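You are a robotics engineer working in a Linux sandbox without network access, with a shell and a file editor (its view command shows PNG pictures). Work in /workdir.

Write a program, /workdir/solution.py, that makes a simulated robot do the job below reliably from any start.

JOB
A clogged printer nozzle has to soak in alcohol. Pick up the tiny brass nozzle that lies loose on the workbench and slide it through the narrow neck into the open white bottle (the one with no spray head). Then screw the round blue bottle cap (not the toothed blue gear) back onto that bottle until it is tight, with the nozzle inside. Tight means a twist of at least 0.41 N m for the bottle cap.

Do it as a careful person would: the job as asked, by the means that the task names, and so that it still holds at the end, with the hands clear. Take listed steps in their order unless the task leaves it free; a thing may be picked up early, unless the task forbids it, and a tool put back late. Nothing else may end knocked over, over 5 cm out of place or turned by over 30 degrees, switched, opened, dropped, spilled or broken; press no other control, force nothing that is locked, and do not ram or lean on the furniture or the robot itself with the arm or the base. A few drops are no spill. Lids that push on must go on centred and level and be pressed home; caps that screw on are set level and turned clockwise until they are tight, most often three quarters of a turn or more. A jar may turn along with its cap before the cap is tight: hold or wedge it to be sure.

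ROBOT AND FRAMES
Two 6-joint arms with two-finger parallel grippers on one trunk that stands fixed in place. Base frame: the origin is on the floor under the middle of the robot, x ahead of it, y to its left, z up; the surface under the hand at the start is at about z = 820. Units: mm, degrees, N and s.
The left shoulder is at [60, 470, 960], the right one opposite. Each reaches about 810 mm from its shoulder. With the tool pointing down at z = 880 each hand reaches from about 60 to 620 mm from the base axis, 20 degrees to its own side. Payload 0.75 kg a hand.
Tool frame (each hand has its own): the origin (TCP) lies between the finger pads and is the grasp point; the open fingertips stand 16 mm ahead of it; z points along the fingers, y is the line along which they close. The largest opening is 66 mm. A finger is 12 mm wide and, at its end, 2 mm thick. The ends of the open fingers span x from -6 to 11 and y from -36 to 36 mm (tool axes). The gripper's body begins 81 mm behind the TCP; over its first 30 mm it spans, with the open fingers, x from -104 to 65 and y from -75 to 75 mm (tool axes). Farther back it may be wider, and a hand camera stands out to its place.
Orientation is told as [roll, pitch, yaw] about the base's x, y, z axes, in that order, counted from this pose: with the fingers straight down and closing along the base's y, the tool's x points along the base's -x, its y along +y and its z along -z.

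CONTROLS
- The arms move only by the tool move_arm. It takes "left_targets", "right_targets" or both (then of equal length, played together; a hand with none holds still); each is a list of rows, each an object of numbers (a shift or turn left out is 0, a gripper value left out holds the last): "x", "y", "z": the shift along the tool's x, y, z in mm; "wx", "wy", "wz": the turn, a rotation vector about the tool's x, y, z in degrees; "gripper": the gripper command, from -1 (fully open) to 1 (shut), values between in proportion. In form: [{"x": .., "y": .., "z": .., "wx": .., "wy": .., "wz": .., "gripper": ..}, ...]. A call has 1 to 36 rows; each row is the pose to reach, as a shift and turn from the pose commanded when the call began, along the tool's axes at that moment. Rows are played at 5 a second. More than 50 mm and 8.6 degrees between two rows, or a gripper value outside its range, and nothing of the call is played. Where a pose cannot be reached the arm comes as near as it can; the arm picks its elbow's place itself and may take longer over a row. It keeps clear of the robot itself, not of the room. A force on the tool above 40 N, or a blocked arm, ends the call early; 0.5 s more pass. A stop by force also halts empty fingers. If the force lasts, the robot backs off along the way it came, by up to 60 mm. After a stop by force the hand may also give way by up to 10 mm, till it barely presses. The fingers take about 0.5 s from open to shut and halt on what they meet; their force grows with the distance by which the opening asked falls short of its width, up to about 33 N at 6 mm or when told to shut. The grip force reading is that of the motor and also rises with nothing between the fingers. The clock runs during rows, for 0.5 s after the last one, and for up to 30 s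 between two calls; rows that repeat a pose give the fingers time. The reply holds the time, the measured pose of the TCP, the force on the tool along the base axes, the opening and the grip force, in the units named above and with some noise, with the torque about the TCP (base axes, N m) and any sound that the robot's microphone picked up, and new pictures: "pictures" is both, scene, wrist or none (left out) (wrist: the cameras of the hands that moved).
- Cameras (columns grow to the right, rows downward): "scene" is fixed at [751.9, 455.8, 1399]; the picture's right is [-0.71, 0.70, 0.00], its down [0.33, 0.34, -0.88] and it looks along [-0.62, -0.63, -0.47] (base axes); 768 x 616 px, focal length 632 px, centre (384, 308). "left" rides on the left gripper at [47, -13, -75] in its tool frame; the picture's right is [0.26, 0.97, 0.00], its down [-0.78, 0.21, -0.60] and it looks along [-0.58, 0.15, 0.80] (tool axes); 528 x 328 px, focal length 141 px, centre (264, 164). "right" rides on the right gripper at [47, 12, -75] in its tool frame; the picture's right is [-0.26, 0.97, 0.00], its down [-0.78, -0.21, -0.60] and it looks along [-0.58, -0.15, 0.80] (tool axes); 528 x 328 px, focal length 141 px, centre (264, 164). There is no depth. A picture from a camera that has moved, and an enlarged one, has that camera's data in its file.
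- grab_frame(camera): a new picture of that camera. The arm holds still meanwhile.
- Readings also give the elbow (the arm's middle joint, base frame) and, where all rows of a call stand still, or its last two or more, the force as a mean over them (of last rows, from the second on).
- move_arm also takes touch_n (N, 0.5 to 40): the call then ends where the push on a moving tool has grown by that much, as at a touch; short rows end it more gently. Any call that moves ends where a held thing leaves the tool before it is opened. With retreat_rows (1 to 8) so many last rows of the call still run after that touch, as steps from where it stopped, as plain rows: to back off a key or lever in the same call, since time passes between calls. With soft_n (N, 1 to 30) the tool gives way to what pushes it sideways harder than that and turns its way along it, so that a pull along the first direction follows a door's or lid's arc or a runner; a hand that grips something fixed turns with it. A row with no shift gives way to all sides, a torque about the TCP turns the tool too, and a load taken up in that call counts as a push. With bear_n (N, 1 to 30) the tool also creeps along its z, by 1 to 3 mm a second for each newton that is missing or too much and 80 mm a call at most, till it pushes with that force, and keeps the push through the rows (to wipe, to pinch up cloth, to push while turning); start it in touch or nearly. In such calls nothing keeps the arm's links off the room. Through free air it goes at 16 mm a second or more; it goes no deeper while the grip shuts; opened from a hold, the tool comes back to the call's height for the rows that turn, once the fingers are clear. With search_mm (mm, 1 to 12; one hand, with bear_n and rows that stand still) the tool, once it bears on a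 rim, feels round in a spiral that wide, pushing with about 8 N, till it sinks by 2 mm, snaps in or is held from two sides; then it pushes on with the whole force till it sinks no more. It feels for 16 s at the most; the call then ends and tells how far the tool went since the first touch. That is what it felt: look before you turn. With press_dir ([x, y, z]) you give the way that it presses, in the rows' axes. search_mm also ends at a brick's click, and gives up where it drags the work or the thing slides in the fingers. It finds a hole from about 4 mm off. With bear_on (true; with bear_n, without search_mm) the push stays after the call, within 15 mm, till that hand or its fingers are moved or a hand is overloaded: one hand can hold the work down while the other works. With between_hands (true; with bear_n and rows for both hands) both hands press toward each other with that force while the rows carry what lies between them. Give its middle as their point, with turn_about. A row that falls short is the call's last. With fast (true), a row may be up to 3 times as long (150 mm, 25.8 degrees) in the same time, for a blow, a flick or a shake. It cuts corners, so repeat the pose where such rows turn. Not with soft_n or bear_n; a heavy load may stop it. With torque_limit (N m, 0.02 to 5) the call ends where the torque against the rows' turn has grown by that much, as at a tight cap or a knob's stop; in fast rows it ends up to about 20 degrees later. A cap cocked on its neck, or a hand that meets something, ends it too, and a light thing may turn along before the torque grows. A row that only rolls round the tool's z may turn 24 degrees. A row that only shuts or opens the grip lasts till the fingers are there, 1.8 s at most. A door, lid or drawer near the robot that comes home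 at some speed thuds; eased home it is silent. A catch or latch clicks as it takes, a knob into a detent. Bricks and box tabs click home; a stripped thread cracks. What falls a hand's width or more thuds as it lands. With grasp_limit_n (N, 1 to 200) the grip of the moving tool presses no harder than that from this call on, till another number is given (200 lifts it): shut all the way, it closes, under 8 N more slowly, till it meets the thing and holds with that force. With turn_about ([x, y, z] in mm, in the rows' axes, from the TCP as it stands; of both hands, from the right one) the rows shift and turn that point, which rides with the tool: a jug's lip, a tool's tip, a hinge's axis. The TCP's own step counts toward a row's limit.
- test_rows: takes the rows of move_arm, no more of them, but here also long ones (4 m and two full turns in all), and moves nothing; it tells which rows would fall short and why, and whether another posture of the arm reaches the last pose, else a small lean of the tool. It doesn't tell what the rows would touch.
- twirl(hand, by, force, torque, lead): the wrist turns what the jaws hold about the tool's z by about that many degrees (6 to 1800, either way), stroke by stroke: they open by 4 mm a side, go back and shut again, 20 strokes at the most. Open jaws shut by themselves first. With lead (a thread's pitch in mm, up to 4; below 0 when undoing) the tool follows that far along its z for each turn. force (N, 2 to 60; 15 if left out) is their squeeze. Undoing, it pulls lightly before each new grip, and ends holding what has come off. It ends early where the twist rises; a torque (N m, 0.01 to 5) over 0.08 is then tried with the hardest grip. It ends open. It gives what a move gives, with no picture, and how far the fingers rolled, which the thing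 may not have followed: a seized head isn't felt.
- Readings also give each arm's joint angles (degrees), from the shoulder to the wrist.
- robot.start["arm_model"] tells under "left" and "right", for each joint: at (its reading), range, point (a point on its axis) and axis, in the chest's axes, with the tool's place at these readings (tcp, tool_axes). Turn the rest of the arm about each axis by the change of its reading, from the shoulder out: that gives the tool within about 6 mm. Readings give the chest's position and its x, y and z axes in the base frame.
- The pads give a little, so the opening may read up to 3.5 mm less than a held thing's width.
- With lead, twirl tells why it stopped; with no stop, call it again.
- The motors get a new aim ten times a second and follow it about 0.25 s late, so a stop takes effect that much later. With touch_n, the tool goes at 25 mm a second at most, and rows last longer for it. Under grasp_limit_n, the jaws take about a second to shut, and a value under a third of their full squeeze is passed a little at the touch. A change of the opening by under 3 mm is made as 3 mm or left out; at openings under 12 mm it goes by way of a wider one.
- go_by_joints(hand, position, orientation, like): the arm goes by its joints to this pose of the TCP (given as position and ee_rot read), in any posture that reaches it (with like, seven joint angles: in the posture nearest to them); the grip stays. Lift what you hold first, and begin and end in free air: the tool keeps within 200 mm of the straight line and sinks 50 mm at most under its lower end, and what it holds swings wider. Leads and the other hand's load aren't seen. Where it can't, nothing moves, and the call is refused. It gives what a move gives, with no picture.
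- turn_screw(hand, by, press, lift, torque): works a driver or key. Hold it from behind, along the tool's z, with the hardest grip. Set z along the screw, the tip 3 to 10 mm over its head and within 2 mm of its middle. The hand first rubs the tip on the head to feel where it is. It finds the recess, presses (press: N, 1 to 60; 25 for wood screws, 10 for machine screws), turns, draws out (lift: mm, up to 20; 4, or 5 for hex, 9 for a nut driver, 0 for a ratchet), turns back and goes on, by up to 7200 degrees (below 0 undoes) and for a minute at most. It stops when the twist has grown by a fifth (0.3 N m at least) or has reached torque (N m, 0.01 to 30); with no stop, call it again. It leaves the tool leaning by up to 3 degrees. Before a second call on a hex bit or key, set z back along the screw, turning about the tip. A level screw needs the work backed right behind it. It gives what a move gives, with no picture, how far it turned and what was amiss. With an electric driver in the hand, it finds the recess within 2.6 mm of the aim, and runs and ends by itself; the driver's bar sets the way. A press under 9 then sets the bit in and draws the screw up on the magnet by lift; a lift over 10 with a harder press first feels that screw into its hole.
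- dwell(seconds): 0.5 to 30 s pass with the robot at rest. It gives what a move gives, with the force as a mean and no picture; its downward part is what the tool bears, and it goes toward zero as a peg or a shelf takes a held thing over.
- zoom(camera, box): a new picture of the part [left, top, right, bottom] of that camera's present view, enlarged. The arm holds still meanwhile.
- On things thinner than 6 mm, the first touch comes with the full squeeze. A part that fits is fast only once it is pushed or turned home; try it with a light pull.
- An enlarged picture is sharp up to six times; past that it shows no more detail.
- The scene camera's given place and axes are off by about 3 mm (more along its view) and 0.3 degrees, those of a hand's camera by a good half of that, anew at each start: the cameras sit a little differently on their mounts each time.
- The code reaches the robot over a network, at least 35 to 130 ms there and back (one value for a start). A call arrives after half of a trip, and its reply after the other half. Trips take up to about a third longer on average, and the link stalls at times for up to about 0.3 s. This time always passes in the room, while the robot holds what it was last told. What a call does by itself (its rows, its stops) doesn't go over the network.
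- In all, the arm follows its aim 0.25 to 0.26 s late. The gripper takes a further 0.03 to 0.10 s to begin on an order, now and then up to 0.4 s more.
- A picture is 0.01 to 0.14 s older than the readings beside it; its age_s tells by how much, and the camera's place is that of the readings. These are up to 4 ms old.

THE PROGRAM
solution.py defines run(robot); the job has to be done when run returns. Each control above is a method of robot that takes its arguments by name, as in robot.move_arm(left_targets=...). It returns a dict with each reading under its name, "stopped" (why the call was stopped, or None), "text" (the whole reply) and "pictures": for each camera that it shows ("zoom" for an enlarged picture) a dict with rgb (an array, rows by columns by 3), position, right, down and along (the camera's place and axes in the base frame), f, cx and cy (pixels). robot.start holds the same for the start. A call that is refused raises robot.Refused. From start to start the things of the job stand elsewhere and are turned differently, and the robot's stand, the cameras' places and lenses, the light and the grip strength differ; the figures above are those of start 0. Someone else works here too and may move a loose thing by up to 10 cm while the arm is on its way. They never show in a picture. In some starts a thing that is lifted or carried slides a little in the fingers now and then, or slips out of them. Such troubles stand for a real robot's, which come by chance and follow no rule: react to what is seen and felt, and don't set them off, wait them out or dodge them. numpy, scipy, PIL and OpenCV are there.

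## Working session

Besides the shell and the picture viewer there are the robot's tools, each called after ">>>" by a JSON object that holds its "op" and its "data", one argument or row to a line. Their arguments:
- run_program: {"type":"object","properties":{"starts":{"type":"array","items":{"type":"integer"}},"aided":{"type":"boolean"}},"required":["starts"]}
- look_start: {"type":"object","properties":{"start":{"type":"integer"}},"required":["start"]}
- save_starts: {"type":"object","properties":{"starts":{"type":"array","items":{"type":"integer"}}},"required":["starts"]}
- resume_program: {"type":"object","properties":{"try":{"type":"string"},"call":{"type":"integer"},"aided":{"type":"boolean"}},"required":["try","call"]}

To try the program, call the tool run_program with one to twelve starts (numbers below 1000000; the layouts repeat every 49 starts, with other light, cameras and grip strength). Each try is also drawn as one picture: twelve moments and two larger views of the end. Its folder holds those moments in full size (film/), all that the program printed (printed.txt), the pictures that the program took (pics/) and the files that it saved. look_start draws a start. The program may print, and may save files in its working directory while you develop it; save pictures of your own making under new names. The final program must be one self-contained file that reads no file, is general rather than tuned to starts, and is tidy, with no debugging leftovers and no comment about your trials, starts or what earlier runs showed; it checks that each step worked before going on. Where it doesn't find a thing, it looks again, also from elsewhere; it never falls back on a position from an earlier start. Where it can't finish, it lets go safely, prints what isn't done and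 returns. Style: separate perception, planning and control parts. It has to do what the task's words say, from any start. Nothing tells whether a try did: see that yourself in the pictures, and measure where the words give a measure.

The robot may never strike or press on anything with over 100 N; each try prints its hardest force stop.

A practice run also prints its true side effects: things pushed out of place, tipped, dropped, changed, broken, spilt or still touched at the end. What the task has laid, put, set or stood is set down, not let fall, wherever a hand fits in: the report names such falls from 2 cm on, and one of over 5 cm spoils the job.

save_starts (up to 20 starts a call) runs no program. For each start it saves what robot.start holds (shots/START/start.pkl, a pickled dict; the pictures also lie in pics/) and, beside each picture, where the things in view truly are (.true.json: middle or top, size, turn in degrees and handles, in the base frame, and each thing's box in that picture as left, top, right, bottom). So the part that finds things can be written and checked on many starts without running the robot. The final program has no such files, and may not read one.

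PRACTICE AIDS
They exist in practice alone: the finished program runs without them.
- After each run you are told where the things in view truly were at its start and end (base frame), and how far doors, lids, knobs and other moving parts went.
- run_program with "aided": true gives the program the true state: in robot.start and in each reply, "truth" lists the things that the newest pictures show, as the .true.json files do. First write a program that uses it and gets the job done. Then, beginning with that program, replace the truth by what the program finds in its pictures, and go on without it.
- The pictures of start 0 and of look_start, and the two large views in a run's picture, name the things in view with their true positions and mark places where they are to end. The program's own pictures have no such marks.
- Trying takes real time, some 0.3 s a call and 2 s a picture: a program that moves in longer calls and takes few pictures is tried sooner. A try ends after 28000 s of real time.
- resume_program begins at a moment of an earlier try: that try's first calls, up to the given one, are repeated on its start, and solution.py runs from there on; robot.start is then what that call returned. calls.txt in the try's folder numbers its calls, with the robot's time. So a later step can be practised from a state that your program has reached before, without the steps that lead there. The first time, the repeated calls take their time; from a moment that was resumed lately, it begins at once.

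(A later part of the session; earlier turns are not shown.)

```bash
cd /workdir/dev && cat src/2_planning.py src/3_control.py
```

```text
# ======================================================================================
# Planning
# ======================================================================================

JOINTS = [0, 1, 3, 4, 5, 6]
FINGERS_DOWN = np.diag([-1.0, 1.0, -1.0])
WRIST_TO_TOOL = np.array([[0.0, 0.0, 1.0], [0.0, 1.0, 0.0], [-1.0, 0.0, 0.0]])
TRAVEL_Z = BENCH_Z + 215.0


def aim(azimuth, tilt, roll=0.0):
    """Tool axes with the fingers leaning from straight down toward an azimuth."""
    return turn([0, 0, azimuth]) @ turn([0, -tilt, 0]) @ FINGERS_DOWN @ turn([0, 0, roll])


class Kinematics:
    """Closed-form model of an arm: a turret, two links in an upright plane, and a round wrist."""

    def __init__(self, start, side):
        model, chest = start["arm_model"][side], np.array(start["chest position"])
        readings, points = np.array(model["at"])[JOINTS], np.array(model["point"])[JOINTS] + chest
        self.limits = np.array(model["range"])[JOINTS]
        self.sense = np.sign(model["axis"][0][2])
        self.shoulder, upper_arm = points[1], points[2] - points[1]
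        self.upper, self.fore = length(upper_arm), length(points[4] - points[2])
        self.hand = length(model["tcp"] + chest - points[4])
        outward = turn([0, 0, self.sense * readings[0]])[:, 0]
        self.crank = np.degrees(np.arctan2(upper_arm @ outward, upper_arm[2])) - readings[1]

    def azimuth(self, point):
        return azimuth_of(point - self.shoulder)

    def stretch(self, tool):
        """How far the wrist is from the shoulder, as a share of the most it can be."""
        return length(tool.point([0, 0, -self.hand]) - self.shoulder) / (self.upper + self.fore)

    def forward(self, joints):
        turret = turn([0, 0, self.sense * joints[0]])
        forearm = turret @ turn([0, joints[1] + joints[2] - 90, 0])
        elbow = self.shoulder + turret @ turn([0, joints[1] + self.crank, 0]) @ UP * self.upper
        rotation = (forearm @ turn([self.sense * joints[3], 0, 0]) @ turn([0, joints[4], 0])
                    @ turn([self.sense * joints[5], 0, 0]) @ WRIST_TO_TOOL)
        return Tool(elbow + forearm[:, 0] * self.fore + rotation[:, 2] * self.hand, rotation)

    def inverse(self, tool):
        """The joint angles for a pose, with the forearm rolled least; beyond reach, those nearest."""
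        wrist = tool.point([0, 0, -self.hand])
        azimuth, span = self.azimuth(wrist), min(length(wrist - self.shoulder), self.upper + self.fore - 1e-3)
        rise = 90 - angle_between(wrist - self.shoulder, UP)
        at_shoulder, at_wrist = (np.degrees(np.arccos(np.clip((a * a + span * span - b * b) / (2 * a * span), -1, 1)))
                                 for a, b in ((self.upper, self.fore), (self.fore, self.upper)))
        shoulder, pitch = 90 - rise - at_shoulder - self.crank, at_wrist - rise
        bent = (turn([0, 0, azimuth]) @ turn([0, pitch, 0])).T @ tool.rotation @ WRIST_TO_TOOL.T
        forearm_roll = (np.degrees(np.arctan2(bent[1, 0], -bent[2, 0])) + 90) % 180 - 90
        rest = turn([-forearm_roll, 0, 0]) @ bent
        bend, roll = np.degrees([np.arctan2(-rest[2, 0], rest[0, 0]), np.arctan2(-rest[1, 2], rest[1, 1])])
        return np.array([self.sense * azimuth, shoulder, pitch + 90 - shoulder,
                         self.sense * forearm_roll, bend, self.sense * roll])

    def strain(self, tool):
        """How awkward a pose is: near full stretch, a straight wrist or a joint's end. Inf if unusable."""
        joints, stretch = self.inverse(tool), self.stretch(tool)
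        slack = min((joints - self.limits[:, 0]).min(), (self.limits[:, 1] - joints).min())
        if stretch > 0.985 or slack < 5 or abs(joints[4]) < 12 or abs(joints[3]) > 72:
            return np.inf
        return (max(stretch - 0.9, 0) / 0.05) ** 2 + (max(28 - abs(joints[4]), 0) / 10) ** 2 + (joints[3] / 60) ** 2

    def raised(self, tool):
        """The pose above this one where the whole hand clears the bottles, drawn in to stay in reach."""
        tool = tool.shifted(UP * max(TRAVEL_Z - tool.point(hand_points(FULL_OPENING))[:, 2].min(), 0))
        for _ in range(60):
            if self.stretch(tool) < 0.97:
                break
            tool = tool.shifted(5 * unit(level(self.shoulder - tool.point([0, 0, -self.hand]))))
        return tool


def box_points(low, high):
    sides = [np.linspace(a, b, int((b - a) / 15) + 2) for a, b in zip(low, high)]
    return np.stack(np.meshgrid(*sides), -1).reshape(-1, 3)


HAND_BODY = np.vstack([box_points((-30, -75, -111), (30, 75, -70)), box_points((30, -30, -111), (68, 30, -62)),
                       box_points((-106, -35, -160), (-30, 35, -81)), box_points((-42, -42, -260), (42, 42, -111))])


def finger_points(opening):
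    shares = np.linspace(0, 1.5, 25)[:, None, None]
    fingers = [np.split(finger_corners(opening, side), 2) for side in (-1, 1)]
    return np.vstack([(tip + shares * (root - tip)).reshape(-1, 3) for tip, root in fingers])


def hand_points(opening):
    return np.vstack([finger_points(opening), HAND_BODY])


def crowding(tool, opening, bottle):
    """How close the hand comes to the bottle, or its body to the bench: 0 with room, inf without."""
    points = tool.point(hand_points(opening)) - bottle.foot
    beside = np.hypot(points[:, 0], points[:, 1]) - np.interp(points[:, 2], *BOTTLE_PROFILE.T)
    gap = min(np.hypot(np.maximum(beside, 0), np.maximum(points[:, 2] - BOTTLE_HEIGHT, 0)).min(),
              tool.point(HAND_BODY)[:, 2].min() - BENCH_Z - 20)
    return np.inf if gap < 15 else (max(35 - gap, 0) / 10) ** 2


def cheapest(options):
    """The (cost, choice) with the least cost."""
    return min(options, key=lambda option: option[0], default=(np.inf, None))


# Where in the hand each thing is held, and how wide the fingers stand on the way to it.
NOZZLE_GRIP, NOZZLE_OPENING = np.array([2.0, 0.0, 9.0]), 32.0
CAP_GRIP, CAP_OPENING = np.array([1.0, 0.0, 11.0]), 50.0
BOTTLE_GRIP, BOTTLE_GRIP_HEIGHT = np.array([0.0, 0.0, -6.0]), 110.0
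CROWDED = 4.0


def kept_above(tool, opening, z):
    """The same pose, raised if need be so that the fingertips stay above a height."""
    return tool.shifted(UP * max(z - tool.point(finger_points(opening))[:, 2].min(), 0))


def nozzle_grasp(nozzle, rotation):
    """A standing nozzle is pinched by its head, a lying one with the fingertips down on the bench."""
    if nozzle.upright:
        return Tool.placing(NOZZLE_GRIP, nozzle.at(16.0), rotation)
    across = swing(rotation[:, 1], rotation[:, 1] - level(nozzle.axis) * (rotation[:, 1] @ nozzle.axis))
    tool = Tool.placing(np.array([2.0, 0.0, 14.0]), nozzle.at(12.0), across @ rotation)
    return kept_above(tool, NOZZLE_OPENING, nozzle.at(12.0)[2] - 3.5)


def nozzle_drop(bottle, held, rotation):
    """The pose that holds the nozzle's lower part in the mouth, with the fingers just off the rim."""
    lower = held.at(6.0) if (rotation @ held.axis)[2] > 0 else held.at(15.0)
    tool = Tool.placing(lower, bottle.at(BOTTLE_HEIGHT - 6), rotation)
    return kept_above(tool, NOZZLE_OPENING, bottle.at(BOTTLE_HEIGHT)[2] + 2.5)


def cap_grasp(cap, rotation):
    """From straight above, the tool takes on the cap's axis; a leaning hand keeps its lean."""
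    if angle_between(rotation[:, 2], -UP) < 8:
        rotation = swing(rotation[:, 2], -cap.axis) @ rotation
    return kept_above(Tool.placing(CAP_GRIP, cap.at(CAP_HEIGHT / 2), rotation), CAP_OPENING, cap.foot[2] + 2.5)


def cap_over_neck(bottle, held, rotation):
    """The pose that sets the held cap level on the rim."""
    upright = swing(rotation @ unit(held.axis - UP), bottle.axis) @ rotation
    return Tool.placing(held.foot, bottle.at(BOTTLE_HEIGHT), upright)


def bottle_grasp(bottle, azimuth):
    """The fingers lie nearly level on both sides of the body."""
    return Tool.placing(BOTTLE_GRIP, bottle.at(BOTTLE_GRIP_HEIGHT), bottle.frame @ aim(azimuth, 85))


def approach_cost(kinematics, tool, opening, bottle):
    """The cost of coming straight down to a pose."""
    strain = max(kinematics.strain(tool), kinematics.strain(tool.shifted(50 * UP)))
    if not np.isfinite(strain):
        return strain
    return strain + (kinematics.inverse(tool)[5] / 120) ** 2 + crowding(tool, opening, bottle)


def drop_postures(kinematics, bottle):
    """The (strain, rotation) of each way in which an arm can reach over the bottle's mouth."""
    rotations = [aim(kinematics.azimuth(bottle.foot) + bearing, tilt)
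                 for bearing, tilt in product(range(-45, 46, 15), range(10, 91, 10))]
    tools = [Tool.placing(NOZZLE_GRIP, bottle.at(BOTTLE_HEIGHT + 10), rotation) for rotation in rotations]
    postures = [(max(kinematics.strain(tool.shifted(rise * UP)) for rise in (0, 20, 40)), tool.rotation) for tool in tools]
    return [posture for posture in postures if np.isfinite(posture[0])]


def plan_drop(postures, held_axis):
    """The (cost, rotation) of the easiest posture that holds the nozzle about upright."""
    leans = [np.degrees(np.arccos(min(abs((rotation @ held_axis)[2]), 1))) for _, rotation in postures]
    return cheapest((strain + (lean / 25) ** 2, rotation)
                    for (strain, rotation), lean in zip(postures, leans) if lean < 52)


def plan_nozzle_grasp(kinematics, nozzle, bottle):
    """The (cost, rotation) of an arm's best way to take the nozzle, with the drop in mind."""
    if nozzle.upright:
        angles = product(kinematics.azimuth(nozzle.foot) + np.arange(-120, 121, 15), (10, 20, 30, 40))
    else:
        angles = product(azimuth_of(nozzle.axis) + np.array([0, 180]), (-30, -20, -10, 0, 10, 20, 30))
    postures, options = drop_postures(kinematics, bottle), []
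    for azimuth, tilt in angles:
        tool = nozzle_grasp(nozzle, aim(azimuth, tilt))
        cost = approach_cost(kinematics, tool, NOZZLE_OPENING, bottle) + (tilt / 60) ** 2
        if np.isfinite(cost):
            options.append((cost + plan_drop(postures, nozzle.axis @ tool.rotation)[0], tool.rotation))
    return cheapest(options)


def plan_cap_grasp(kinematics, cap, bottle):
    """The (cost, rotation) of the best way to take the cap: from straight above, if need be with a leaning hand."""
    options = []
    for bearing, tilt in product(range(-135, 136, 15), (0, 15, 30)):
        tool = cap_grasp(cap, aim(kinematics.azimuth(cap.foot) + bearing, tilt))
        cost = approach_cost(kinematics, tool, CAP_OPENING, bottle) + (1.5 + tilt / 30 if tilt else 0)
        options.append((cost, tool.rotation))
    return cheapest(options)


def plan_seating(kinematics, bottle, held):
    """The (cost, rotation) for setting the cap on: with the wrist wound back, or leaning toward its own shoulder."""
    options, outward = [], unit(level(bottle.foot - kinematics.shoulder))
    for roll in range(-150, 151, 30):
        rotation = aim(kinematics.azimuth(bottle.foot), 0, roll)
        tool = cap_over_neck(bottle, held, rotation)
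        strain = max(kinematics.strain(tool.shifted(gap * UP)) for gap in (-10, 35))
        options.append((strain + roll / 200 - 8 * tool.rotation[:, 2] @ outward, rotation))
    return cheapest(options)


def distances_to_lane(points, start, end):
    shares = np.clip((points - start) @ (end - start) / max(length(end - start) ** 2, 1), 0, 1)
    return np.linalg.norm(level(points - start - shares[..., None] * (end - start)), axis=-1)


def plan_bottle_place(holder, bottle, clutter, drawback):
    """The (cost, place) of a bare place near by, with a bare way to it, that suits the holding arm and a purpose."""
    def cluttered(start, end, radius):
        return (distances_to_lane(clutter, start, end) < radius).sum() * MAP_SPACING ** 2 / 150

    options = []
    for foot in [bottle.foot, *grid_on_bench(MAP_AREA + [[70], [-70]], 15.0)]:
        cost = drawback(foot) if length(foot - bottle.foot) < 400 else np.inf
        if np.isfinite(cost):
            cost += holder.strain(bottle_grasp(Pose(foot, UP), holder.azimuth(foot))) + length(foot - bottle.foot) / 60
            options.append((cost + cluttered(foot, foot, 60) / 2 + cluttered(bottle.foot, foot, 42), foot))
    return cheapest(options)


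def plan_capping_place(holder, turner, bottle, clutter):
    """A place where the turning arm can stand straight above the bottle."""
    return plan_bottle_place(holder, bottle, clutter, lambda foot: turner.strain(
        Tool(foot + (BOTTLE_HEIGHT + 45) * UP, aim(turner.azimuth(foot), 0))))


def plan_place_aside(holder, bottle, thing, clutter):
    """A place that leaves room for a hand around a thing, and is reached without coming nearer to it."""
    def drawback(foot):
        away = (foot - bottle.foot) @ level(bottle.foot - thing.foot) >= 0
        return 0.0 if away and length(level(foot - thing.foot)) > 150 else np.inf

    return plan_bottle_place(holder, bottle, clutter, drawback)


def high_pose(kinematics, inward, reach, z):
    """A pose at some angle inward of straight ahead of the shoulder, with the fingers down."""
    azimuth = -inward * np.sign(kinematics.shoulder[1])
    return Tool(level(kinematics.shoulder) + turn([0, 0, azimuth]) @ [reach, 0, z], aim(azimuth, 5))


def rest_pose(kinematics, scene):
    """A pose to wait in that leaves the scene camera a free view of the bench."""
    zone = np.vstack([grid_on_bench(np.array([[270.0, -280.0], [540.0, 300.0]]), 20.0) + height * UP
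                      for height in (0, BOTTLE_HEIGHT)])
    pixels = scene.project(zone)
    columns, rows = pixels[scene.inside(pixels)].astype(int).T

    def hidden_share(tool):
        points = tool.point(hand_points(FULL_OPENING))
        in_front = points[(points - scene.eye) @ scene.axes[2] > 30]
        return max(scene.cover(in_front)[rows, columns].mean(), 0.04) if len(in_front) else 0.04

    return min((high_pose(kinematics, inward, reach, TRAVEL_Z + 90) for inward, reach in ((18, 290), (55, 220))),
               key=hidden_share)


def lookouts(kinematics):
    """Poses from which a hand's camera covers its side of the bench."""
    return [high_pose(kinematics, inward, reach, TRAVEL_Z + 40) for inward, reach in ((35, 380), (52, 450), (18, 400))]


# ======================================================================================
# Control
# ======================================================================================

class Link:
    """The robot, its latest readings, and how many thuds it has heard."""

    def __init__(self, robot):
        self.robot, self.readings, self.thuds = robot, robot.start, 0

    def call(self, control, **arguments):
        try:
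            reply = getattr(self.robot, control)(**arguments)
        except self.robot.Refused as refusal:
            raise StepFailed(f"{control} was refused: {refusal}") from refusal
        if "left_position" in reply:
            self.readings = reply
        self.thuds += reply["text"].count("thud")
        return reply


class Arm:
    """Moves one soft arm precisely.

    Each joint comes to rest short of its aim by its friction (PLAY) and by a sag that depends on
    posture and load. Aims are given with both added, and the sag is learnt from each free move.
    """
    PLAY = np.array([0.2, 1.0, 0.38, 0.3, 0.3, 0.3])
    DEADBAND = np.array([0.04, 0.04, 0.06, 0.12, 0.12, 0.2])

    def __init__(self, link, side):
        self.link, self.side = link, side
        self.kinematics = Kinematics(link.readings, side)
        self.waiting = rest_pose(self.kinematics, Picture(link.readings["pictures"]["scene"]))
        self.commanded = self.tool
        self.sag = np.array([0.0, -0.6, -0.15, 0.0, 0.0, 0.0])

    def reading(self, name):
        return np.array(self.link.readings[f"{self.side}_{name}"], float)

    @property
    def tool(self):
        rotation = Rotation.from_euler("xyz", self.reading("ee_rot"), degrees=True).as_matrix()
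        return Tool(self.reading("position"), rotation @ FINGERS_DOWN)

    @property
    def joints(self):
        return self.kinematics.inverse(self.tool)

    @property
    def width(self):
        return float(self.reading("width"))

    def send(self, rows, **options):
        """Play rows; gives the reason if they were stopped."""
        reply = self.link.call("move_arm", **{f"{self.side}_targets": rows}, **options)
        if reply["stopped"]:
            self.commanded = self.tool
        return reply["stopped"]

    def command(self, aims, **options):
        """Command a chain of poses; gives the reason if they were stopped."""
        chain = []
        for goal in aims:
            chain += straight_line((chain or [self.commanded])[-1], goal, 45.0, 8.0)
        for first in range(0, len(chain), 20):
            steps = [np.concatenate(self.commanded.step_to(goal)) for goal in chain[first:first + 20]]
            self.commanded = chain[first + len(steps) - 1]
            rows = [dict(zip(("x", "y", "z", "wx", "wy", "wz"), step.tolist())) for step in steps]
            stopped = self.send(rows, **options)
            if stopped:
                return stopped
        return None

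    def follow(self, path, learn=True, last_sag=None):
        """Go through these joint angles. Nothing is learnt from a move that may touch something."""
        start, last_sag = self.joints, self.sag if last_sag is None else last_sag
        steps = np.diff([start, *path], axis=0)
        headings = np.sign(steps) * (np.abs(steps).sum(axis=0) > self.DEADBAND)
        sags, self.sag = np.linspace(self.sag, last_sag, len(path) + 1), last_sag
        aims = np.array([start, *path]) + sags + self.PLAY * np.vstack([headings[0], headings])
        stopped = self.command([self.kinematics.forward(joints) for joints in (*aims, aims[-1])])
        if stopped:
            raise StepFailed(f"the {self.side} arm was stopped: {stopped}")
        if learn:
            gains = np.where(np.abs(path[-1] - start) > 3, 0.8, 0.5) * np.abs(headings[-1])
            self.sag = self.sag + gains * np.clip(path[-1] - self.joints, -2, 2)

    def path_to(self, goal, pace):
        if self.kinematics.stretch(goal) > 0.995:
            raise StepFailed(f"the {self.side} arm cannot reach that far")
        return [self.kinematics.inverse(tool) for tool in straight_line(self.tool, goal, pace, 6.0)]

    def move(self, goal, pace=20.0, tolerance=0.8, tries=4):
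        """Go straight to a pose at so many mm a row, and correct what is left."""
        for _ in range(tries):
            self.follow(self.path_to(goal, pace))
            shift, rotation = self.tool.step_to(goal)
            if length(shift) < tolerance and length(rotation) < max(0.7, tolerance / 2):
                break

    def press(self, goal, pace=3.0, last_sag=None):
        """Aim once for a pose that may lie beyond a contact; with last_sag, a load is handed over on the way."""
        self.follow(self.path_to(goal, pace), False, last_sag)

    def relax(self):
        """Stop pushing: aim every joint at where it stands."""
        self.follow([self.joints], False)

    def swing_to(self, goal):
        """Go to a pose by the joints; both ends must be high up."""
        start, end = self.joints, self.kinematics.inverse(goal)
        if start[4] * end[4] > 0:
            rows = int(max(length(goal.position - self.tool.position) / 30, np.abs(end - start).max() / 6)) + 1
            self.follow(np.linspace(start, end, rows + 1)[1:])
            return
        orientation = Rotation.from_matrix(goal.rotation @ FINGERS_DOWN).as_euler("xyz", degrees=True)
        reply = self.link.call("go_by_joints", hand=self.side, position=goal.position.tolist(),
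                               orientation=orientation.tolist(), like=np.insert(end, 2, 0).tolist())
        self.commanded = self.tool if reply["stopped"] else goal
        if reply["stopped"]:
            raise StepFailed(f"the {self.side} arm was stopped: {reply['stopped']}")

    def rise(self):
        above = self.kinematics.raised(self.tool)
        if length(above.position - self.tool.position) > 8:
            self.move(above, tries=1)

    def hover(self, goal):
        """Go up and across, to well above a pose."""
        self.rise()
        self.swing_to(self.kinematics.raised(goal))

    def descend(self, goal):
        self.move(goal, tolerance=2.0, tries=3)

    def travel(self, goal):
        self.hover(goal)
        self.descend(goal)

    def rest(self):
        """Go out of the way of the other arm and of the cameras' view."""
        if length(self.waiting.position - self.tool.position) > 30:
            self.travel(self.waiting)

    def grip(self, opening):
        """Set the fingers to an opening; 0 shuts them with full force. Gives the width they reach."""
        self.send([{"gripper": 1 - 2 * opening / FULL_OPENING}] * 3)
        return self.width

    def roll(self, angle, sink=0.0, **options):
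        """Turn about the tool's z, clockwise seen from behind, while going a little along it."""
        count = int(abs(angle) / (5 if angle > 0 else 20)) + 1
        rows = [{"wz": float(angle * share), "z": float(sink * share)} for share in np.linspace(0, 1, count + 1)[1:]]
        self.commanded = Tool(self.commanded.point([0, 0, sink]), self.commanded.rotation @ turn([0, 0, angle]))
        return self.send(rows + rows[-1:] * 2, **options)

    @property
    def roll_angle(self):
        """How far the last joint is turned clockwise from its middle."""
        return float(self.kinematics.sense * self.joints[5])

    @property
    def twist(self):
        """The torque against a clockwise turn, in N m."""
        return float(-self.reading("moment") @ self.tool.rotation[:, 2])


def straight_line(start, goal, pace, turn_pace):
    """Evenly spaced poses from just after one pose up to another."""
    shift, rotation = start.step_to(goal)
    count = int(max(length(shift) / pace, length(rotation) / turn_pace)) + 1
    return [Tool(start.point(shift * share), start.rotation @ turn(rotation * share))
            for share in np.linspace(0, 1, count + 1)[1:]]


class Cameras:
    """Takes pictures. A hand's camera is tied to its fingertips, so it sees things in that arm's own terms."""

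    def __init__(self, link, arms):
        self.link, self.arms = link, {arm.side: arm for arm in arms}
        self.first = {name: Picture(data) for name, data in link.readings["pictures"].items()}
        self.mounts = {side: (arm.tool.local(self.first[side].eye), self.first[side].axes @ arm.tool.rotation)
                       for side, arm in self.arms.items()}
        self.corrections = {}

    def lens(self, camera):
        first = self.first[camera]
        if camera not in self.arms:
            return first
        tool, (eye, axes) = self.arms[camera].tool, self.mounts[camera]
        eye = tool.point(eye + self.corrections.get(camera, 0.0))
        return Lens(eye, axes @ tool.rotation.T, first.focal, first.centre, first.size)

    def picture(self, camera, box=None):
        """The camera's whole view, or a part of it enlarged."""
        if box is None:
            data = self.link.call("grab_frame", camera=camera)["pictures"][camera]
        else:
            data = self.link.call("zoom", camera=camera, box=[int(edge) for edge in box])["pictures"]["zoom"]
        picture, arm = Picture(data, self.first[camera].cast, self.lens(camera)), self.arms.get(camera)
        if arm:
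            picture.hide_fingers(arm.tool, arm.width, 1.0 if camera in self.corrections else 3.0)
        return picture

    def close_up(self, camera, points):
        """An enlarged picture that takes in these points, as far as the camera sees them."""
        lens = self.lens(camera)
        pixels = np.clip(lens.project(points), 0, lens.size)
        share = np.clip((np.ptp(pixels, axis=0) / lens.size).max(), 1 / 6, 1)
        if share > 0.9:
            return self.picture(camera)
        size = np.round(lens.size * share)
        corner = np.clip(np.round((pixels.min(axis=0) + pixels.max(axis=0) - size) / 2), 0, lens.size - size)
        return self.picture(camera, np.r_[corner, corner + size])

    def tiles(self, camera):
        """Enlarged pictures of the parts of a camera's view that show the bench."""
        lens = self.lens(camera)
        bench = lens.project(grid_on_bench(WORK_AREA, 20.0))
        size = lens.size // 3
        for corner in product(*(np.linspace(0, whole - part, 4) for whole, part in zip(lens.size, size))):
            corner = np.round(corner)
            if np.all((bench > corner) & (bench < corner + size), axis=1).sum() > 20:
                yield self.picture(camera, np.r_[corner, corner + size])

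    def calibrate(self, arm):
        """Find where a hand's camera truly sits; the fingers must be apart, with a light ground behind."""
        if arm.side in self.corrections:
            return
        tips = np.vstack([finger_corners(arm.width, side)[:4] for side in (-1, 1)])
        picture = self.close_up(arm.side, arm.tool.point(np.vstack([tips + [8, 0, 5], tips * [1, 1.6, -0.3] - [8, 0, 0]])))
        offset = camera_offset(picture, arm.tool, arm.width)
        if offset is not None:
            self.corrections[arm.side] = offset @ arm.tool.rotation
```

```bash
cd /workdir/dev && cat src/4_job.py
```

```text
# ======================================================================================
# The job
# ======================================================================================

TIGHT_TWIST, AIMED_TWIST = 0.41, 0.55
CARRY_LIFT, CARRY_STAGE = 14.0, 28.0
ATTEMPTS = 6


def chosen(plan, complaint):
    """The choice of a (cost, choice) plan that is feasible."""
    if not np.isfinite(plan[0]):
        raise StepFailed(complaint)
    return plan[1]


def home_in(arm, see, pose, goal_for, heights, tolerance):
    """Come down to a goal in stages, looking afresh at each at the thing that sets it. Gives the thing's last pose."""
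    def look(within):
        found = see(arm.side, pose, within) or see(arm.side, pose, within + 12)
        if found is None or abs(found.axis @ pose.axis) < 0.8:
            raise StepFailed(f"what the {arm.side} hand was heading for is not where it was")
        return found

    pose = look(25.0)
    for height in heights:
        arm.move(goal_for(pose).shifted(height * UP), pace=max(height / 2, 4), tolerance=1 + height / 15, tries=2)
        pose = look(4.0)
    for _ in range(4):
        goal = goal_for(pose).shifted(heights[-1] * UP)
        if length(goal.position - arm.tool.position) < tolerance:
            break
        arm.move(goal, pace=3.0, tolerance=0.7 * tolerance, tries=2)
        pose = look(4.0)
    return pose


class Search:
    """Finds the things, and keeps track of where the bottle stands."""

    def __init__(self, cameras):
        self.cameras = cameras
        self.bottle, self.bottle_model = None, bottle_edges
        self.nozzle_axis = UP

    def see_bottle(self, camera, guess, within, lowest=80.0):
        part = np.array([(lowest, BOTTLE_RADIUS), (max(lowest, 130.0), BOTTLE_RADIUS), (BOTTLE_HEIGHT + 4, RING_RADIUS)])
        picture = self.cameras.close_up(camera, hull_of(guess, part, within + 3))
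        return fit_bottle(picture, guess, within, self.bottle_model)

    def see_neck(self, camera, guess, within):
        return self.see_bottle(camera, guess, within, lowest=125.0)

    def see_cap(self, camera, guess, within):
        return fit_cap(self.cameras.close_up(camera, hull_of(guess, CAP_PROFILE, within + 5)), guess, within)

    def see_nozzle(self, camera, guess, within):
        """From afar, a standing and a lying nozzle may look alike; the last close look then decides."""
        nozzle = fit_nozzle(self.cameras.close_up(camera, hull_of(guess, NOZZLE_PROFILE, within + 8)), guess, within)
        if nozzle and length(nozzle.foot - self.cameras.lens(camera).eye) < 250:
            self.nozzle_axis = nozzle.axis
        return nozzle

    def glances(self):
        """Each camera's picture from where it is."""
        for camera in ("scene", "left", "right"):
            yield camera, self.cameras.picture(camera)

    def views(self, enlarged):
        """Glances first, then ever more thorough looks from other places."""
        yield from self.glances()
        if enlarged:
            yield from (("scene", picture) for picture in self.cameras.tiles("scene"))
        for arm in self.cameras.arms.values():
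            for lookout in lookouts(arm.kinematics):
                arm.travel(lookout)
                yield arm.side, self.cameras.picture(arm.side)
                if enlarged:
                    yield from ((arm.side, picture) for picture in self.cameras.tiles(arm.side))
            arm.rest()
            yield "scene", self.cameras.picture("scene")

    def first_seen(self, views, guesses, see, profile):
        """A thing's pose on the bench, from the first view whose guess a close-up bears out."""
        for camera, picture in views:
            for guess in guesses(picture)[:3]:
                pose = see(camera, guess, 12.0)
                if pose is not None:
                    return self.on_bench(camera, pose, profile)
        return None

    def on_bench(self, camera, pose, profile):
        """Move a pose along the line of sight till it rests on the bench.

        A hand's camera points a few degrees off, so its line of sight is first put right by the bottle.
        """
        eye, half = self.cameras.lens(camera).eye, profile[-1, 0] / 2
        sight = pose.at(half) - eye
        if camera != "scene" and profile is not BOTTLE_PROFILE:
            seen = self.see_bottle(camera, self.bottle, 30.0)
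            sight = swing(seen.at(60) - eye, self.bottle.at(60) - eye) @ sight if seen else sight
        on_end = abs(pose.axis[2]) > 0.7
        axis = np.sign(pose.axis[2]) * UP if on_end else unit(level(pose.axis))
        z = BENCH_Z + (half if on_end else profile[:, 1].max())
        return Pose(eye + sight * (z - eye[2]) / sight[2] - half * axis, axis)

    def spot_bottle(self):
        """Where the scene camera shows the bottle, if that is about where it was."""
        seen = self.see_bottle("scene", self.bottle, 15.0)
        return seen and self.on_bench("scene", seen, BOTTLE_PROFILE)

    def glimpse_bottle(self):
        """Whether a hand's camera shows the bottle about where it was; it tells the place less well."""
        return any(self.see_bottle(side, self.bottle, 35.0) for side in self.cameras.arms)

    def find_bottle(self):
        def search(views):
            return self.first_seen(views, lambda picture: bottle_guesses(picture, self.bottle_model),
                                   self.see_bottle, BOTTLE_PROFILE)

        found = self.bottle and (self.spot_bottle() or search(islice(self.glances(), 1))
                                 or self.glimpse_bottle() and self.bottle)
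        found = found or search(self.views(False))
        if found is None:
            raise StepFailed("the bottle was not found")
        self.bottle = found

    def confirm_bottle(self):
        """Make sure, before a hand goes down, that the bottle has not been moved."""
        before, seen = self.bottle, self.spot_bottle()
        self.bottle = seen or before
        if length(self.bottle.foot - before.foot) > 12 or not (seen or self.glimpse_bottle()):
            raise StepFailed("the bottle is not where it was")

    def find_cap(self):
        cap = self.first_seen(self.views(False), cap_guesses, self.see_cap, CAP_PROFILE)
        if cap is None:
            raise StepFailed("the cap was not found")
        return cap

    def nozzle_in(self, views):
        def guesses(picture):
            return [Pose(middle - NOZZLE_MIDDLE * self.nozzle_axis, self.nozzle_axis)
                    for middle in nozzle_guesses(picture, BENCH_Z + nozzle_rise(self.nozzle_axis))]

        return self.first_seen(views, guesses, self.see_nozzle, NOZZLE_PROFILE)

    def find_nozzle(self):
        nozzle = self.nozzle_in(self.views(True))
        if nozzle is None:
            raise StepFailed("the nozzle was not found")
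        return nozzle

    def clutter(self):
        scene, *hands = (picture for _, picture in self.glances())
        return cluttered_points(scene, hands, self.bottle)


class BottleHand:
    """The hand that holds the bottle, and moves it about just clear of the bench."""

    def __init__(self, arm, search):
        self.arm, self.search = arm, search
        self.home = None
        self.around_bottle = False
        self.held = self.stood = self.unloaded_sag = None

    def grasp_for(self, bottle):
        return bottle_grasp(bottle, self.arm.kinematics.azimuth(bottle.foot))

    def look(self, guess):
        bottle = self.search.see_bottle(self.arm.side, guess, 4.0) or self.search.see_bottle(self.arm.side, guess, 18.0)
        if bottle is None:
            raise StepFailed("the bottle does not show between the fingers")
        return bottle

    def take(self):
        """Come down over the neck with the fingers wide open, and grip the body."""
        arm, above = self.arm, self.grasp_for(self.search.bottle).shifted(80 * UP)
        stand_off = above.shifted(-60 * level(above.rotation[:, 2]))
        arm.grip(FULL_OPENING)
        arm.hover(stand_off)
        self.search.confirm_bottle()
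        arm.descend(stand_off)
        self.around_bottle = True
        self.stood = home_in(arm, self.search.see_bottle, self.search.bottle, self.grasp_for, (80, 50, 30), 1.2)
        self.home = self.search.bottle.foot if self.home is None else self.home
        self.grip()

    def grip(self):
        arm, goal = self.arm, self.grasp_for(self.stood)
        arm.press(goal, pace=4.0)
        if abs(arm.tool.position[2] - goal.position[2]) > 8:
            raise StepFailed("the fingers did not get down beside the bottle")
        if not 57 < arm.grip(0) < 65.5:
            raise StepFailed("the fingers did not close on the bottle")
        self.stood = self.look(self.stood)
        self.held, self.unloaded_sag = arm.tool.held(self.stood), arm.sag

    def standing_at(self, foot):
        """The hand's pose when the bottle in it stands at a place."""
        arm = self.arm
        swung = turn([0, 0, arm.kinematics.azimuth(foot) - arm.kinematics.azimuth(self.stood.foot)])
        rotation = swung @ self.grasp_for(self.stood).rotation
        rotation = swing(rotation @ self.held.axis, swung @ self.stood.axis) @ rotation
        return Tool.placing(self.held.foot, np.append(foot[:2], self.stood.foot[2]), rotation)

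    def slid(self):
        """Whether the bottle has slid or swung in the fingers since it was last looked at."""
        if self.arm.width < 50:
            raise StepFailed("the bottle slipped out of the fingers")
        before, self.held = self.held, self.arm.tool.held(self.look(self.arm.tool.holding(self.held)))
        return length(self.held.at(BAND_TOP) - before.at(BAND_TOP)) > 4 or angle_between(self.held.axis, before.axis) > 5

    def carry(self, shift):
        """Lift the bottle and take it along in short stages, for as long as it sits still in the fingers."""
        arm, start = self.arm, self.stood.foot
        arm.move(arm.tool.shifted(CARRY_LIFT * UP), pace=4.0, tolerance=2.5)
        for share in np.linspace(0, 1, int(length(shift) / CARRY_STAGE) + 2)[1:]:
            if self.slid():
                return
            arm.move(self.standing_at(start + share * shift).shifted(CARRY_LIFT * UP), pace=7.0, tries=1)
        self.slid()

    def set_down(self):
        """Stand the bottle on the bench below, and open the fingers so that it settles flat."""
        arm, held = self.arm, self.held
        if arm.width > 50:
            arm.press(self.standing_at(arm.tool.point(held.foot)).shifted(-1.5 * UP), 2.0, self.unloaded_sag)
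        arm.sag, self.held = self.unloaded_sag, None
        arm.relax()
        arm.grip(FULL_OPENING)
        before, self.stood = self.stood, self.look(arm.tool.holding(held))
        self.search.bottle = Pose(self.search.bottle.foot + level(self.stood.at(BAND_TOP) - before.at(BAND_TOP)), UP)

    def move_to(self, place):
        """Bring the held bottle to a place; the fingers end open around it if it had to be moved."""
        for _ in range(ATTEMPTS):
            if length(place - self.search.bottle.foot) < 15:
                return
            if self.held is None:
                self.grip()
            self.carry(place - self.search.bottle.foot)
            self.set_down()
        raise StepFailed("the bottle keeps sliding in the fingers")

    def leave(self):
        """Let go of the bottle, lift the fingers off it and draw back."""
        arm = self.arm
        if self.held is not None:
            self.set_down()
        if self.around_bottle:
            arm.grip(FULL_OPENING)
            rise = self.search.bottle.foot[2] + BOTTLE_GRIP_HEIGHT + 85 - arm.tool.position[2]
            arm.press(arm.tool.shifted(max(rise, 1) * UP), pace=6.0)
            arm.move(arm.tool.shifted(-60 * level(arm.tool.rotation[:, 2])), tries=1)
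            self.around_bottle = False
        arm.rest()

    def make_room(self, thing):
        """Stand the bottle farther from a thing."""
        plan = plan_place_aside(self.arm.kinematics, self.search.bottle, thing, self.search.clutter())
        place = chosen(plan, "there is no room to move the bottle aside")
        self.take()
        self.move_to(place)
        self.leave()
        self.search.find_bottle()

    def put_back(self):
        if self.home is None:
            return
        if not self.around_bottle:
            self.search.find_bottle()
            if length(self.search.bottle.foot - self.home) < 25:
                return
            self.take()
        self.move_to(self.home)
        self.leave()


class PinchingHand:
    """A hand that picks up a small thing and keeps an eye on it."""
    name = profile = fit = widths = opening = None

    def __init__(self, arm, search):
        self.arm, self.search = arm, search
        self.held = self.picked_at = None

    @property
    def holding(self):
        return self.held is not None and self.widths[0] < self.arm.width < self.widths[1]

    def pick(self, thing, see, grasp_for):
        arm, self.held = self.arm, None
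        arm.grip(self.opening)
        arm.hover(grasp_for(thing))
        self.search.confirm_bottle()
        if see(arm.side, thing, 35.0) is None:
            raise StepFailed(f"the {self.name} is not where it was")
        arm.descend(grasp_for(thing).shifted(110 * UP))
        self.search.cameras.calibrate(arm)
        thing = home_in(arm, see, thing, grasp_for, (55, 25, 8, 0), 1.2)
        held, self.picked_at = arm.tool.held(thing), arm.tool
        self.held = Pose(held.foot * [1, 0, 1], unit(held.axis * [1, 0, 1]))
        arm.grip(0)
        if not self.holding:
            arm.grip(self.opening)
            raise StepFailed(f"the fingers missed the {self.name}")
        arm.move(arm.tool.shifted(25 * UP), pace=8.0, tries=1)
        self.check_hold()

    def check_hold(self, picture=None):
        """Make sure that the thing is still in the hand, and see how it sits."""
        arm = self.arm
        if not self.holding:
            raise StepFailed(f"the {self.name} slipped out of the fingers")
        picture = picture or self.search.cameras.close_up(arm.side, hull_of(arm.tool.holding(self.held), self.profile, 10))
        self.held = self.fit(picture, arm.tool, self.held) or self.held

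    def put_down(self):
        """Set the thing down where it was picked up."""
        if self.holding:
            self.arm.travel(self.picked_at.shifted(25 * UP))
            self.arm.press(self.picked_at.shifted(-1 * UP))
            self.arm.grip(self.opening)
            self.arm.rest()
        self.held = None


class NozzleHand(PinchingHand):
    name, profile, fit = "nozzle", NOZZLE_PROFILE, staticmethod(fit_held_nozzle)
    widths, opening = (3.0, 11.0), NOZZLE_OPENING

    def plan(self, nozzle):
        return plan_nozzle_grasp(self.arm.kinematics, nozzle, self.search.bottle)

    def take(self, nozzle):
        rotation = chosen(self.plan(nozzle), "neither hand can get at the nozzle")
        self.pick(nozzle, self.search.see_nozzle, lambda pose: nozzle_grasp(pose, rotation))

    def slide_into_bottle(self):
        """Lower the nozzle into the mouth, and let go only once it is seen to hang there."""
        arm, search = self.arm, self.search
        plan = plan_drop(drop_postures(arm.kinematics, search.bottle), self.held.axis)
        rotation = chosen(plan, "the hand cannot bring the nozzle over the bottle")

        def goal_for(bottle):
            return nozzle_drop(bottle, self.held, rotation)

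        arm.hover(goal_for(search.bottle).shifted(40 * UP))
        search.confirm_bottle()
        arm.descend(goal_for(search.bottle).shifted(40 * UP))
        self.check_hold()
        bottle = home_in(arm, search.see_neck, search.bottle, goal_for, (15, 0), 2.0)
        self.check_hold()
        if length(goal_for(bottle).position - arm.tool.position) > 5:
            raise StepFailed("the nozzle does not hang in the mouth")
        self.held, thuds = None, arm.link.thuds
        arm.grip(20)
        arm.move(arm.tool.shifted(30 * UP), pace=10.0, tries=1)
        if arm.link.thuds > thuds:
            raise StepFailed("the nozzle fell beside the bottle")


class CapHand(PinchingHand):
    name, profile, fit = "cap", CAP_PROFILE, staticmethod(fit_held_cap)
    widths, opening = (26.0, 34.0), CAP_OPENING

    def __init__(self, arm, search):
        super().__init__(arm, search)
        self.seated = False

    def plan(self, cap):
        return plan_cap_grasp(self.arm.kinematics, cap, self.search.bottle)

    def take(self, cap):
        rotation = chosen(self.plan(cap), "the hand cannot get at the cap")
        self.pick(cap, self.search.see_cap, lambda pose: cap_grasp(pose, rotation))

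    def see_neck(self, bottle, within):
        """See the held cap and the bottle in one picture. Gives the bottle's pose."""
        arm = self.arm
        points = np.vstack([hull_of(arm.tool.holding(self.held), CAP_PROFILE, 8.0),
                            hull_of(bottle, BOTTLE_PROFILE[BOTTLE_PROFILE[:, 0] >= 120], within + 2)])
        picture = self.search.cameras.close_up(arm.side, points)
        self.check_hold(picture)
        cap = arm.tool.holding(self.held)
        picture.hide(hull_of(cap, CAP_PROFILE), picture.scale(cap.foot))
        seen = fit_bottle(picture, bottle, within, bottle_edges) or fit_bottle(picture, bottle, within + 6, bottle_edges)
        if seen is None:
            raise StepFailed("the neck does not show under the cap")
        return seen

    def seat(self):
        """Set the cap level on the neck. Where it lands on the rim instead, lift it and aim anew."""
        arm, bottle = self.arm, self.search.bottle
        rotation = chosen(plan_seating(arm.kinematics, bottle, self.held), "the hand cannot bring the cap over the neck")

        def goal(gap):
            return cap_over_neck(bottle, self.held, rotation).shifted(gap * bottle.axis)

        def offset():
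            return (arm.tool.point(self.held.foot) - bottle.at(BOTTLE_HEIGHT)) @ bottle.frame

        arm.travel(goal(35))
        bottle = self.see_neck(bottle, 25.0)
        for gap in (18, 8):
            arm.move(goal(gap), pace=4.0, tolerance=1.5, tries=2)
            bottle = self.see_neck(bottle, 3.0)
        for _ in range(12):
            for _ in range(6):
                arm.move(goal(3), pace=3.0, tries=1)
                bottle = self.see_neck(bottle, 3.0)
                if length(offset()[:2]) < 0.6:
                    break
            arm.press(arm.tool.shifted(-(offset()[2] + 7) * bottle.axis), pace=1.5)
            bottle = self.see_neck(bottle, 4.0)
            if offset()[2] < -2.5:
                arm.press(goal(-CAP_SEAT_DEPTH - 5), pace=2.0)
                bottle = self.see_neck(bottle, 4.0)
                if offset()[2] < 2 - CAP_SEAT_DEPTH:
                    self.seated, self.search.bottle_model = True, capped_bottle_edges
                    return
            arm.press(arm.tool.shifted((6 - offset()[2]) * bottle.axis))
            bottle = self.see_neck(bottle, 4.0)
        raise StepFailed("the cap did not go onto the neck")

    @property
    def ready_to_turn(self):
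        """Whether the cap sits on the wrist's axis, and the wrist has room to turn."""
        return (self.holding and self.arm.roll_angle < 150 and angle_between(self.held.axis, -UP) < 8
                and length(level(self.held.at(CAP_HEIGHT / 2))) < 3.5)

    def release(self):
        """Open the fingers around the cap on the bottle, and lift them off."""
        if self.seated and self.held is not None:
            self.held = None
            self.arm.relax()
            self.arm.grip(CAP_OPENING)
            self.arm.press(self.arm.tool.shifted(30 * UP), pace=6.0)

    def grip_on_neck(self):
        """Take hold of the seated cap from straight above, with the wrist wound back, and bear lightly on it."""
        arm, search = self.arm, self.search
        rotation = aim(arm.kinematics.azimuth(search.bottle.foot), 0, -150)

        def goal_for(bottle):
            return cap_grasp(Pose(bottle.at(BOTTLE_HEIGHT - CAP_SEAT_DEPTH), bottle.axis), rotation)

        self.release()
        arm.grip(CAP_OPENING)
        arm.travel(goal_for(search.bottle).shifted(40 * UP))
        home_in(arm, search.see_neck, search.bottle, goal_for, (18, 0), 1.2)
        self.held = Pose(CAP_GRIP + CAP_HEIGHT / 2 * UP, -UP)
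        arm.grip(0)
        if not self.holding:
            raise StepFailed("the fingers missed the cap on the bottle")
        arm.press(arm.tool.shifted(-4 * UP))

    def tighten(self):
        """Turn the cap clockwise till its twist, beyond the wrist's own friction, is as aimed or the fingers slip."""
        arm, turned, running, twists = self.arm, 0.0, [0.07], []
        while turned < 1000:
            if not self.ready_to_turn:
                self.grip_on_neck()
            angle = 5.0 if twists else 20.0
            stopped = arm.roll(angle, THREAD_PITCH * angle / 360, **({} if twists else {"torque_limit": 0.45}))
            turned += angle
            twist = arm.twist - np.median(running)
            if twist < 0.12 and not stopped and len(twists) % 4 == 0:
                running, twists = running + [arm.twist], []
                continue
            twists.append(twist)
            if twist >= AIMED_TWIST or len(twists) > 5 and max(twists[-4:]) < max(twists[:-4]) + 0.02:
                break
        if max(twists, default=0) < TIGHT_TWIST:
            raise StepFailed("the cap did not get tight")

    def check_seat(self):
        """See that the cap sits level and all the way down."""
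        for camera in ("scene", self.arm.side):
            bottle = self.search.see_neck(camera, self.search.bottle, 20.0)
            if bottle is not None:
                top = Pose(bottle.at(BOTTLE_HEIGHT - CAP_SEAT_DEPTH), bottle.axis)
                depth = cap_depth(self.search.cameras.close_up(camera, hull_of(top, CAP_PROFILE, 14.0)), bottle)
                if depth is not None and depth > CAP_SEAT_DEPTH:
                    return
        raise StepFailed("the cap does not show level and fully down on the neck")


class Job:
    """The steps of the job. Each can be begun again from the state that a failed try has left."""

    def __init__(self, robot):
        link = Link(robot)
        left, right = self.arms = Arm(link, "left"), Arm(link, "right")
        self.search = Search(Cameras(link, self.arms))
        self.nozzle_hands = [NozzleHand(arm, self.search) for arm in self.arms]
        self.bottle_hand, self.cap_hand = BottleHand(left, self.search), CapHand(right, self.search)

    def pick_up(self, hands, find):
        """Take a thing with the hand that gets at it best; the bottle is moved aside if it is in the way."""
        thing = find()
        if min(hand.plan(thing)[0] for hand in hands) > CROWDED and length(level(thing.foot - self.search.bottle.foot)) < 140:
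            self.cap_hand.arm.rest()
            self.bottle_hand.make_room(thing)
            thing = find()
        hand = min(hands, key=lambda hand: hand.plan(thing)[0])
        for arm in self.arms:
            if arm is not hand.arm:
                arm.rest()
        hand.take(thing)
        return hand

    def put_nozzle_in(self):
        self.search.find_bottle()
        hand = next((hand for hand in self.nozzle_hands if hand.holding), None)
        hand = hand or self.pick_up(self.nozzle_hands, self.search.find_nozzle)
        hand.slide_into_bottle()
        hand.arm.rest()
        if self.search.nozzle_in(self.search.glances()) is not None:
            raise StepFailed("the nozzle is on the bench again")

    def screw_cap_on(self):
        search, bottle_hand, cap_hand = self.search, self.bottle_hand, self.cap_hand
        search.find_bottle()
        if not cap_hand.seated and not cap_hand.holding:
            self.pick_up([cap_hand], search.find_cap)
        cap_hand.arm.rest()
        plan = plan_capping_place(bottle_hand.arm.kinematics, cap_hand.arm.kinematics, search.bottle, search.clutter())
        place = chosen(plan, "there is no place where both hands can work on the bottle")
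        bottle_hand.take()
        bottle_hand.move_to(place)
        if bottle_hand.held is None:
            bottle_hand.grip()
        if not cap_hand.seated:
            cap_hand.seat()
        cap_hand.tighten()
        cap_hand.release()
        cap_hand.check_seat()
        cap_hand.arm.rest()

    def put_things_down(self):
        for hand in (*self.nozzle_hands, self.cap_hand):
            hand.put_down()

    def step_back(self):
        """Leave the bottle standing free, and bring both hands up and away."""
        for action in (self.cap_hand.release, self.cap_hand.arm.rest, self.bottle_hand.leave):
            for _ in range(3):
                try:
                    action()
                    break
                except StepFailed as failure:
                    print(f"While stepping back: {failure}.")

    def persist(self, step, missing):
        """Try a step till it works; else say what is not done."""
        for _ in range(ATTEMPTS):
            try:
                step()
                return True
            except StepFailed as failure:
                print(f"Setback: {failure}.")
                self.step_back()
        print(f"Not done: {missing}.")
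        return False


def run(robot):
    job = Job(robot)
    done = (job.persist(job.put_nozzle_in, "the nozzle is not in the bottle, and the cap is not on")
            and job.persist(job.screw_cap_on, "the cap is not on tight"))
    job.persist(job.bottle_hand.put_back, "the bottle is not back in its place")
    job.persist(job.put_things_down, "a hand still holds something")
    if done:
        print("The nozzle is in the bottle, and the cap is on tight.")
```

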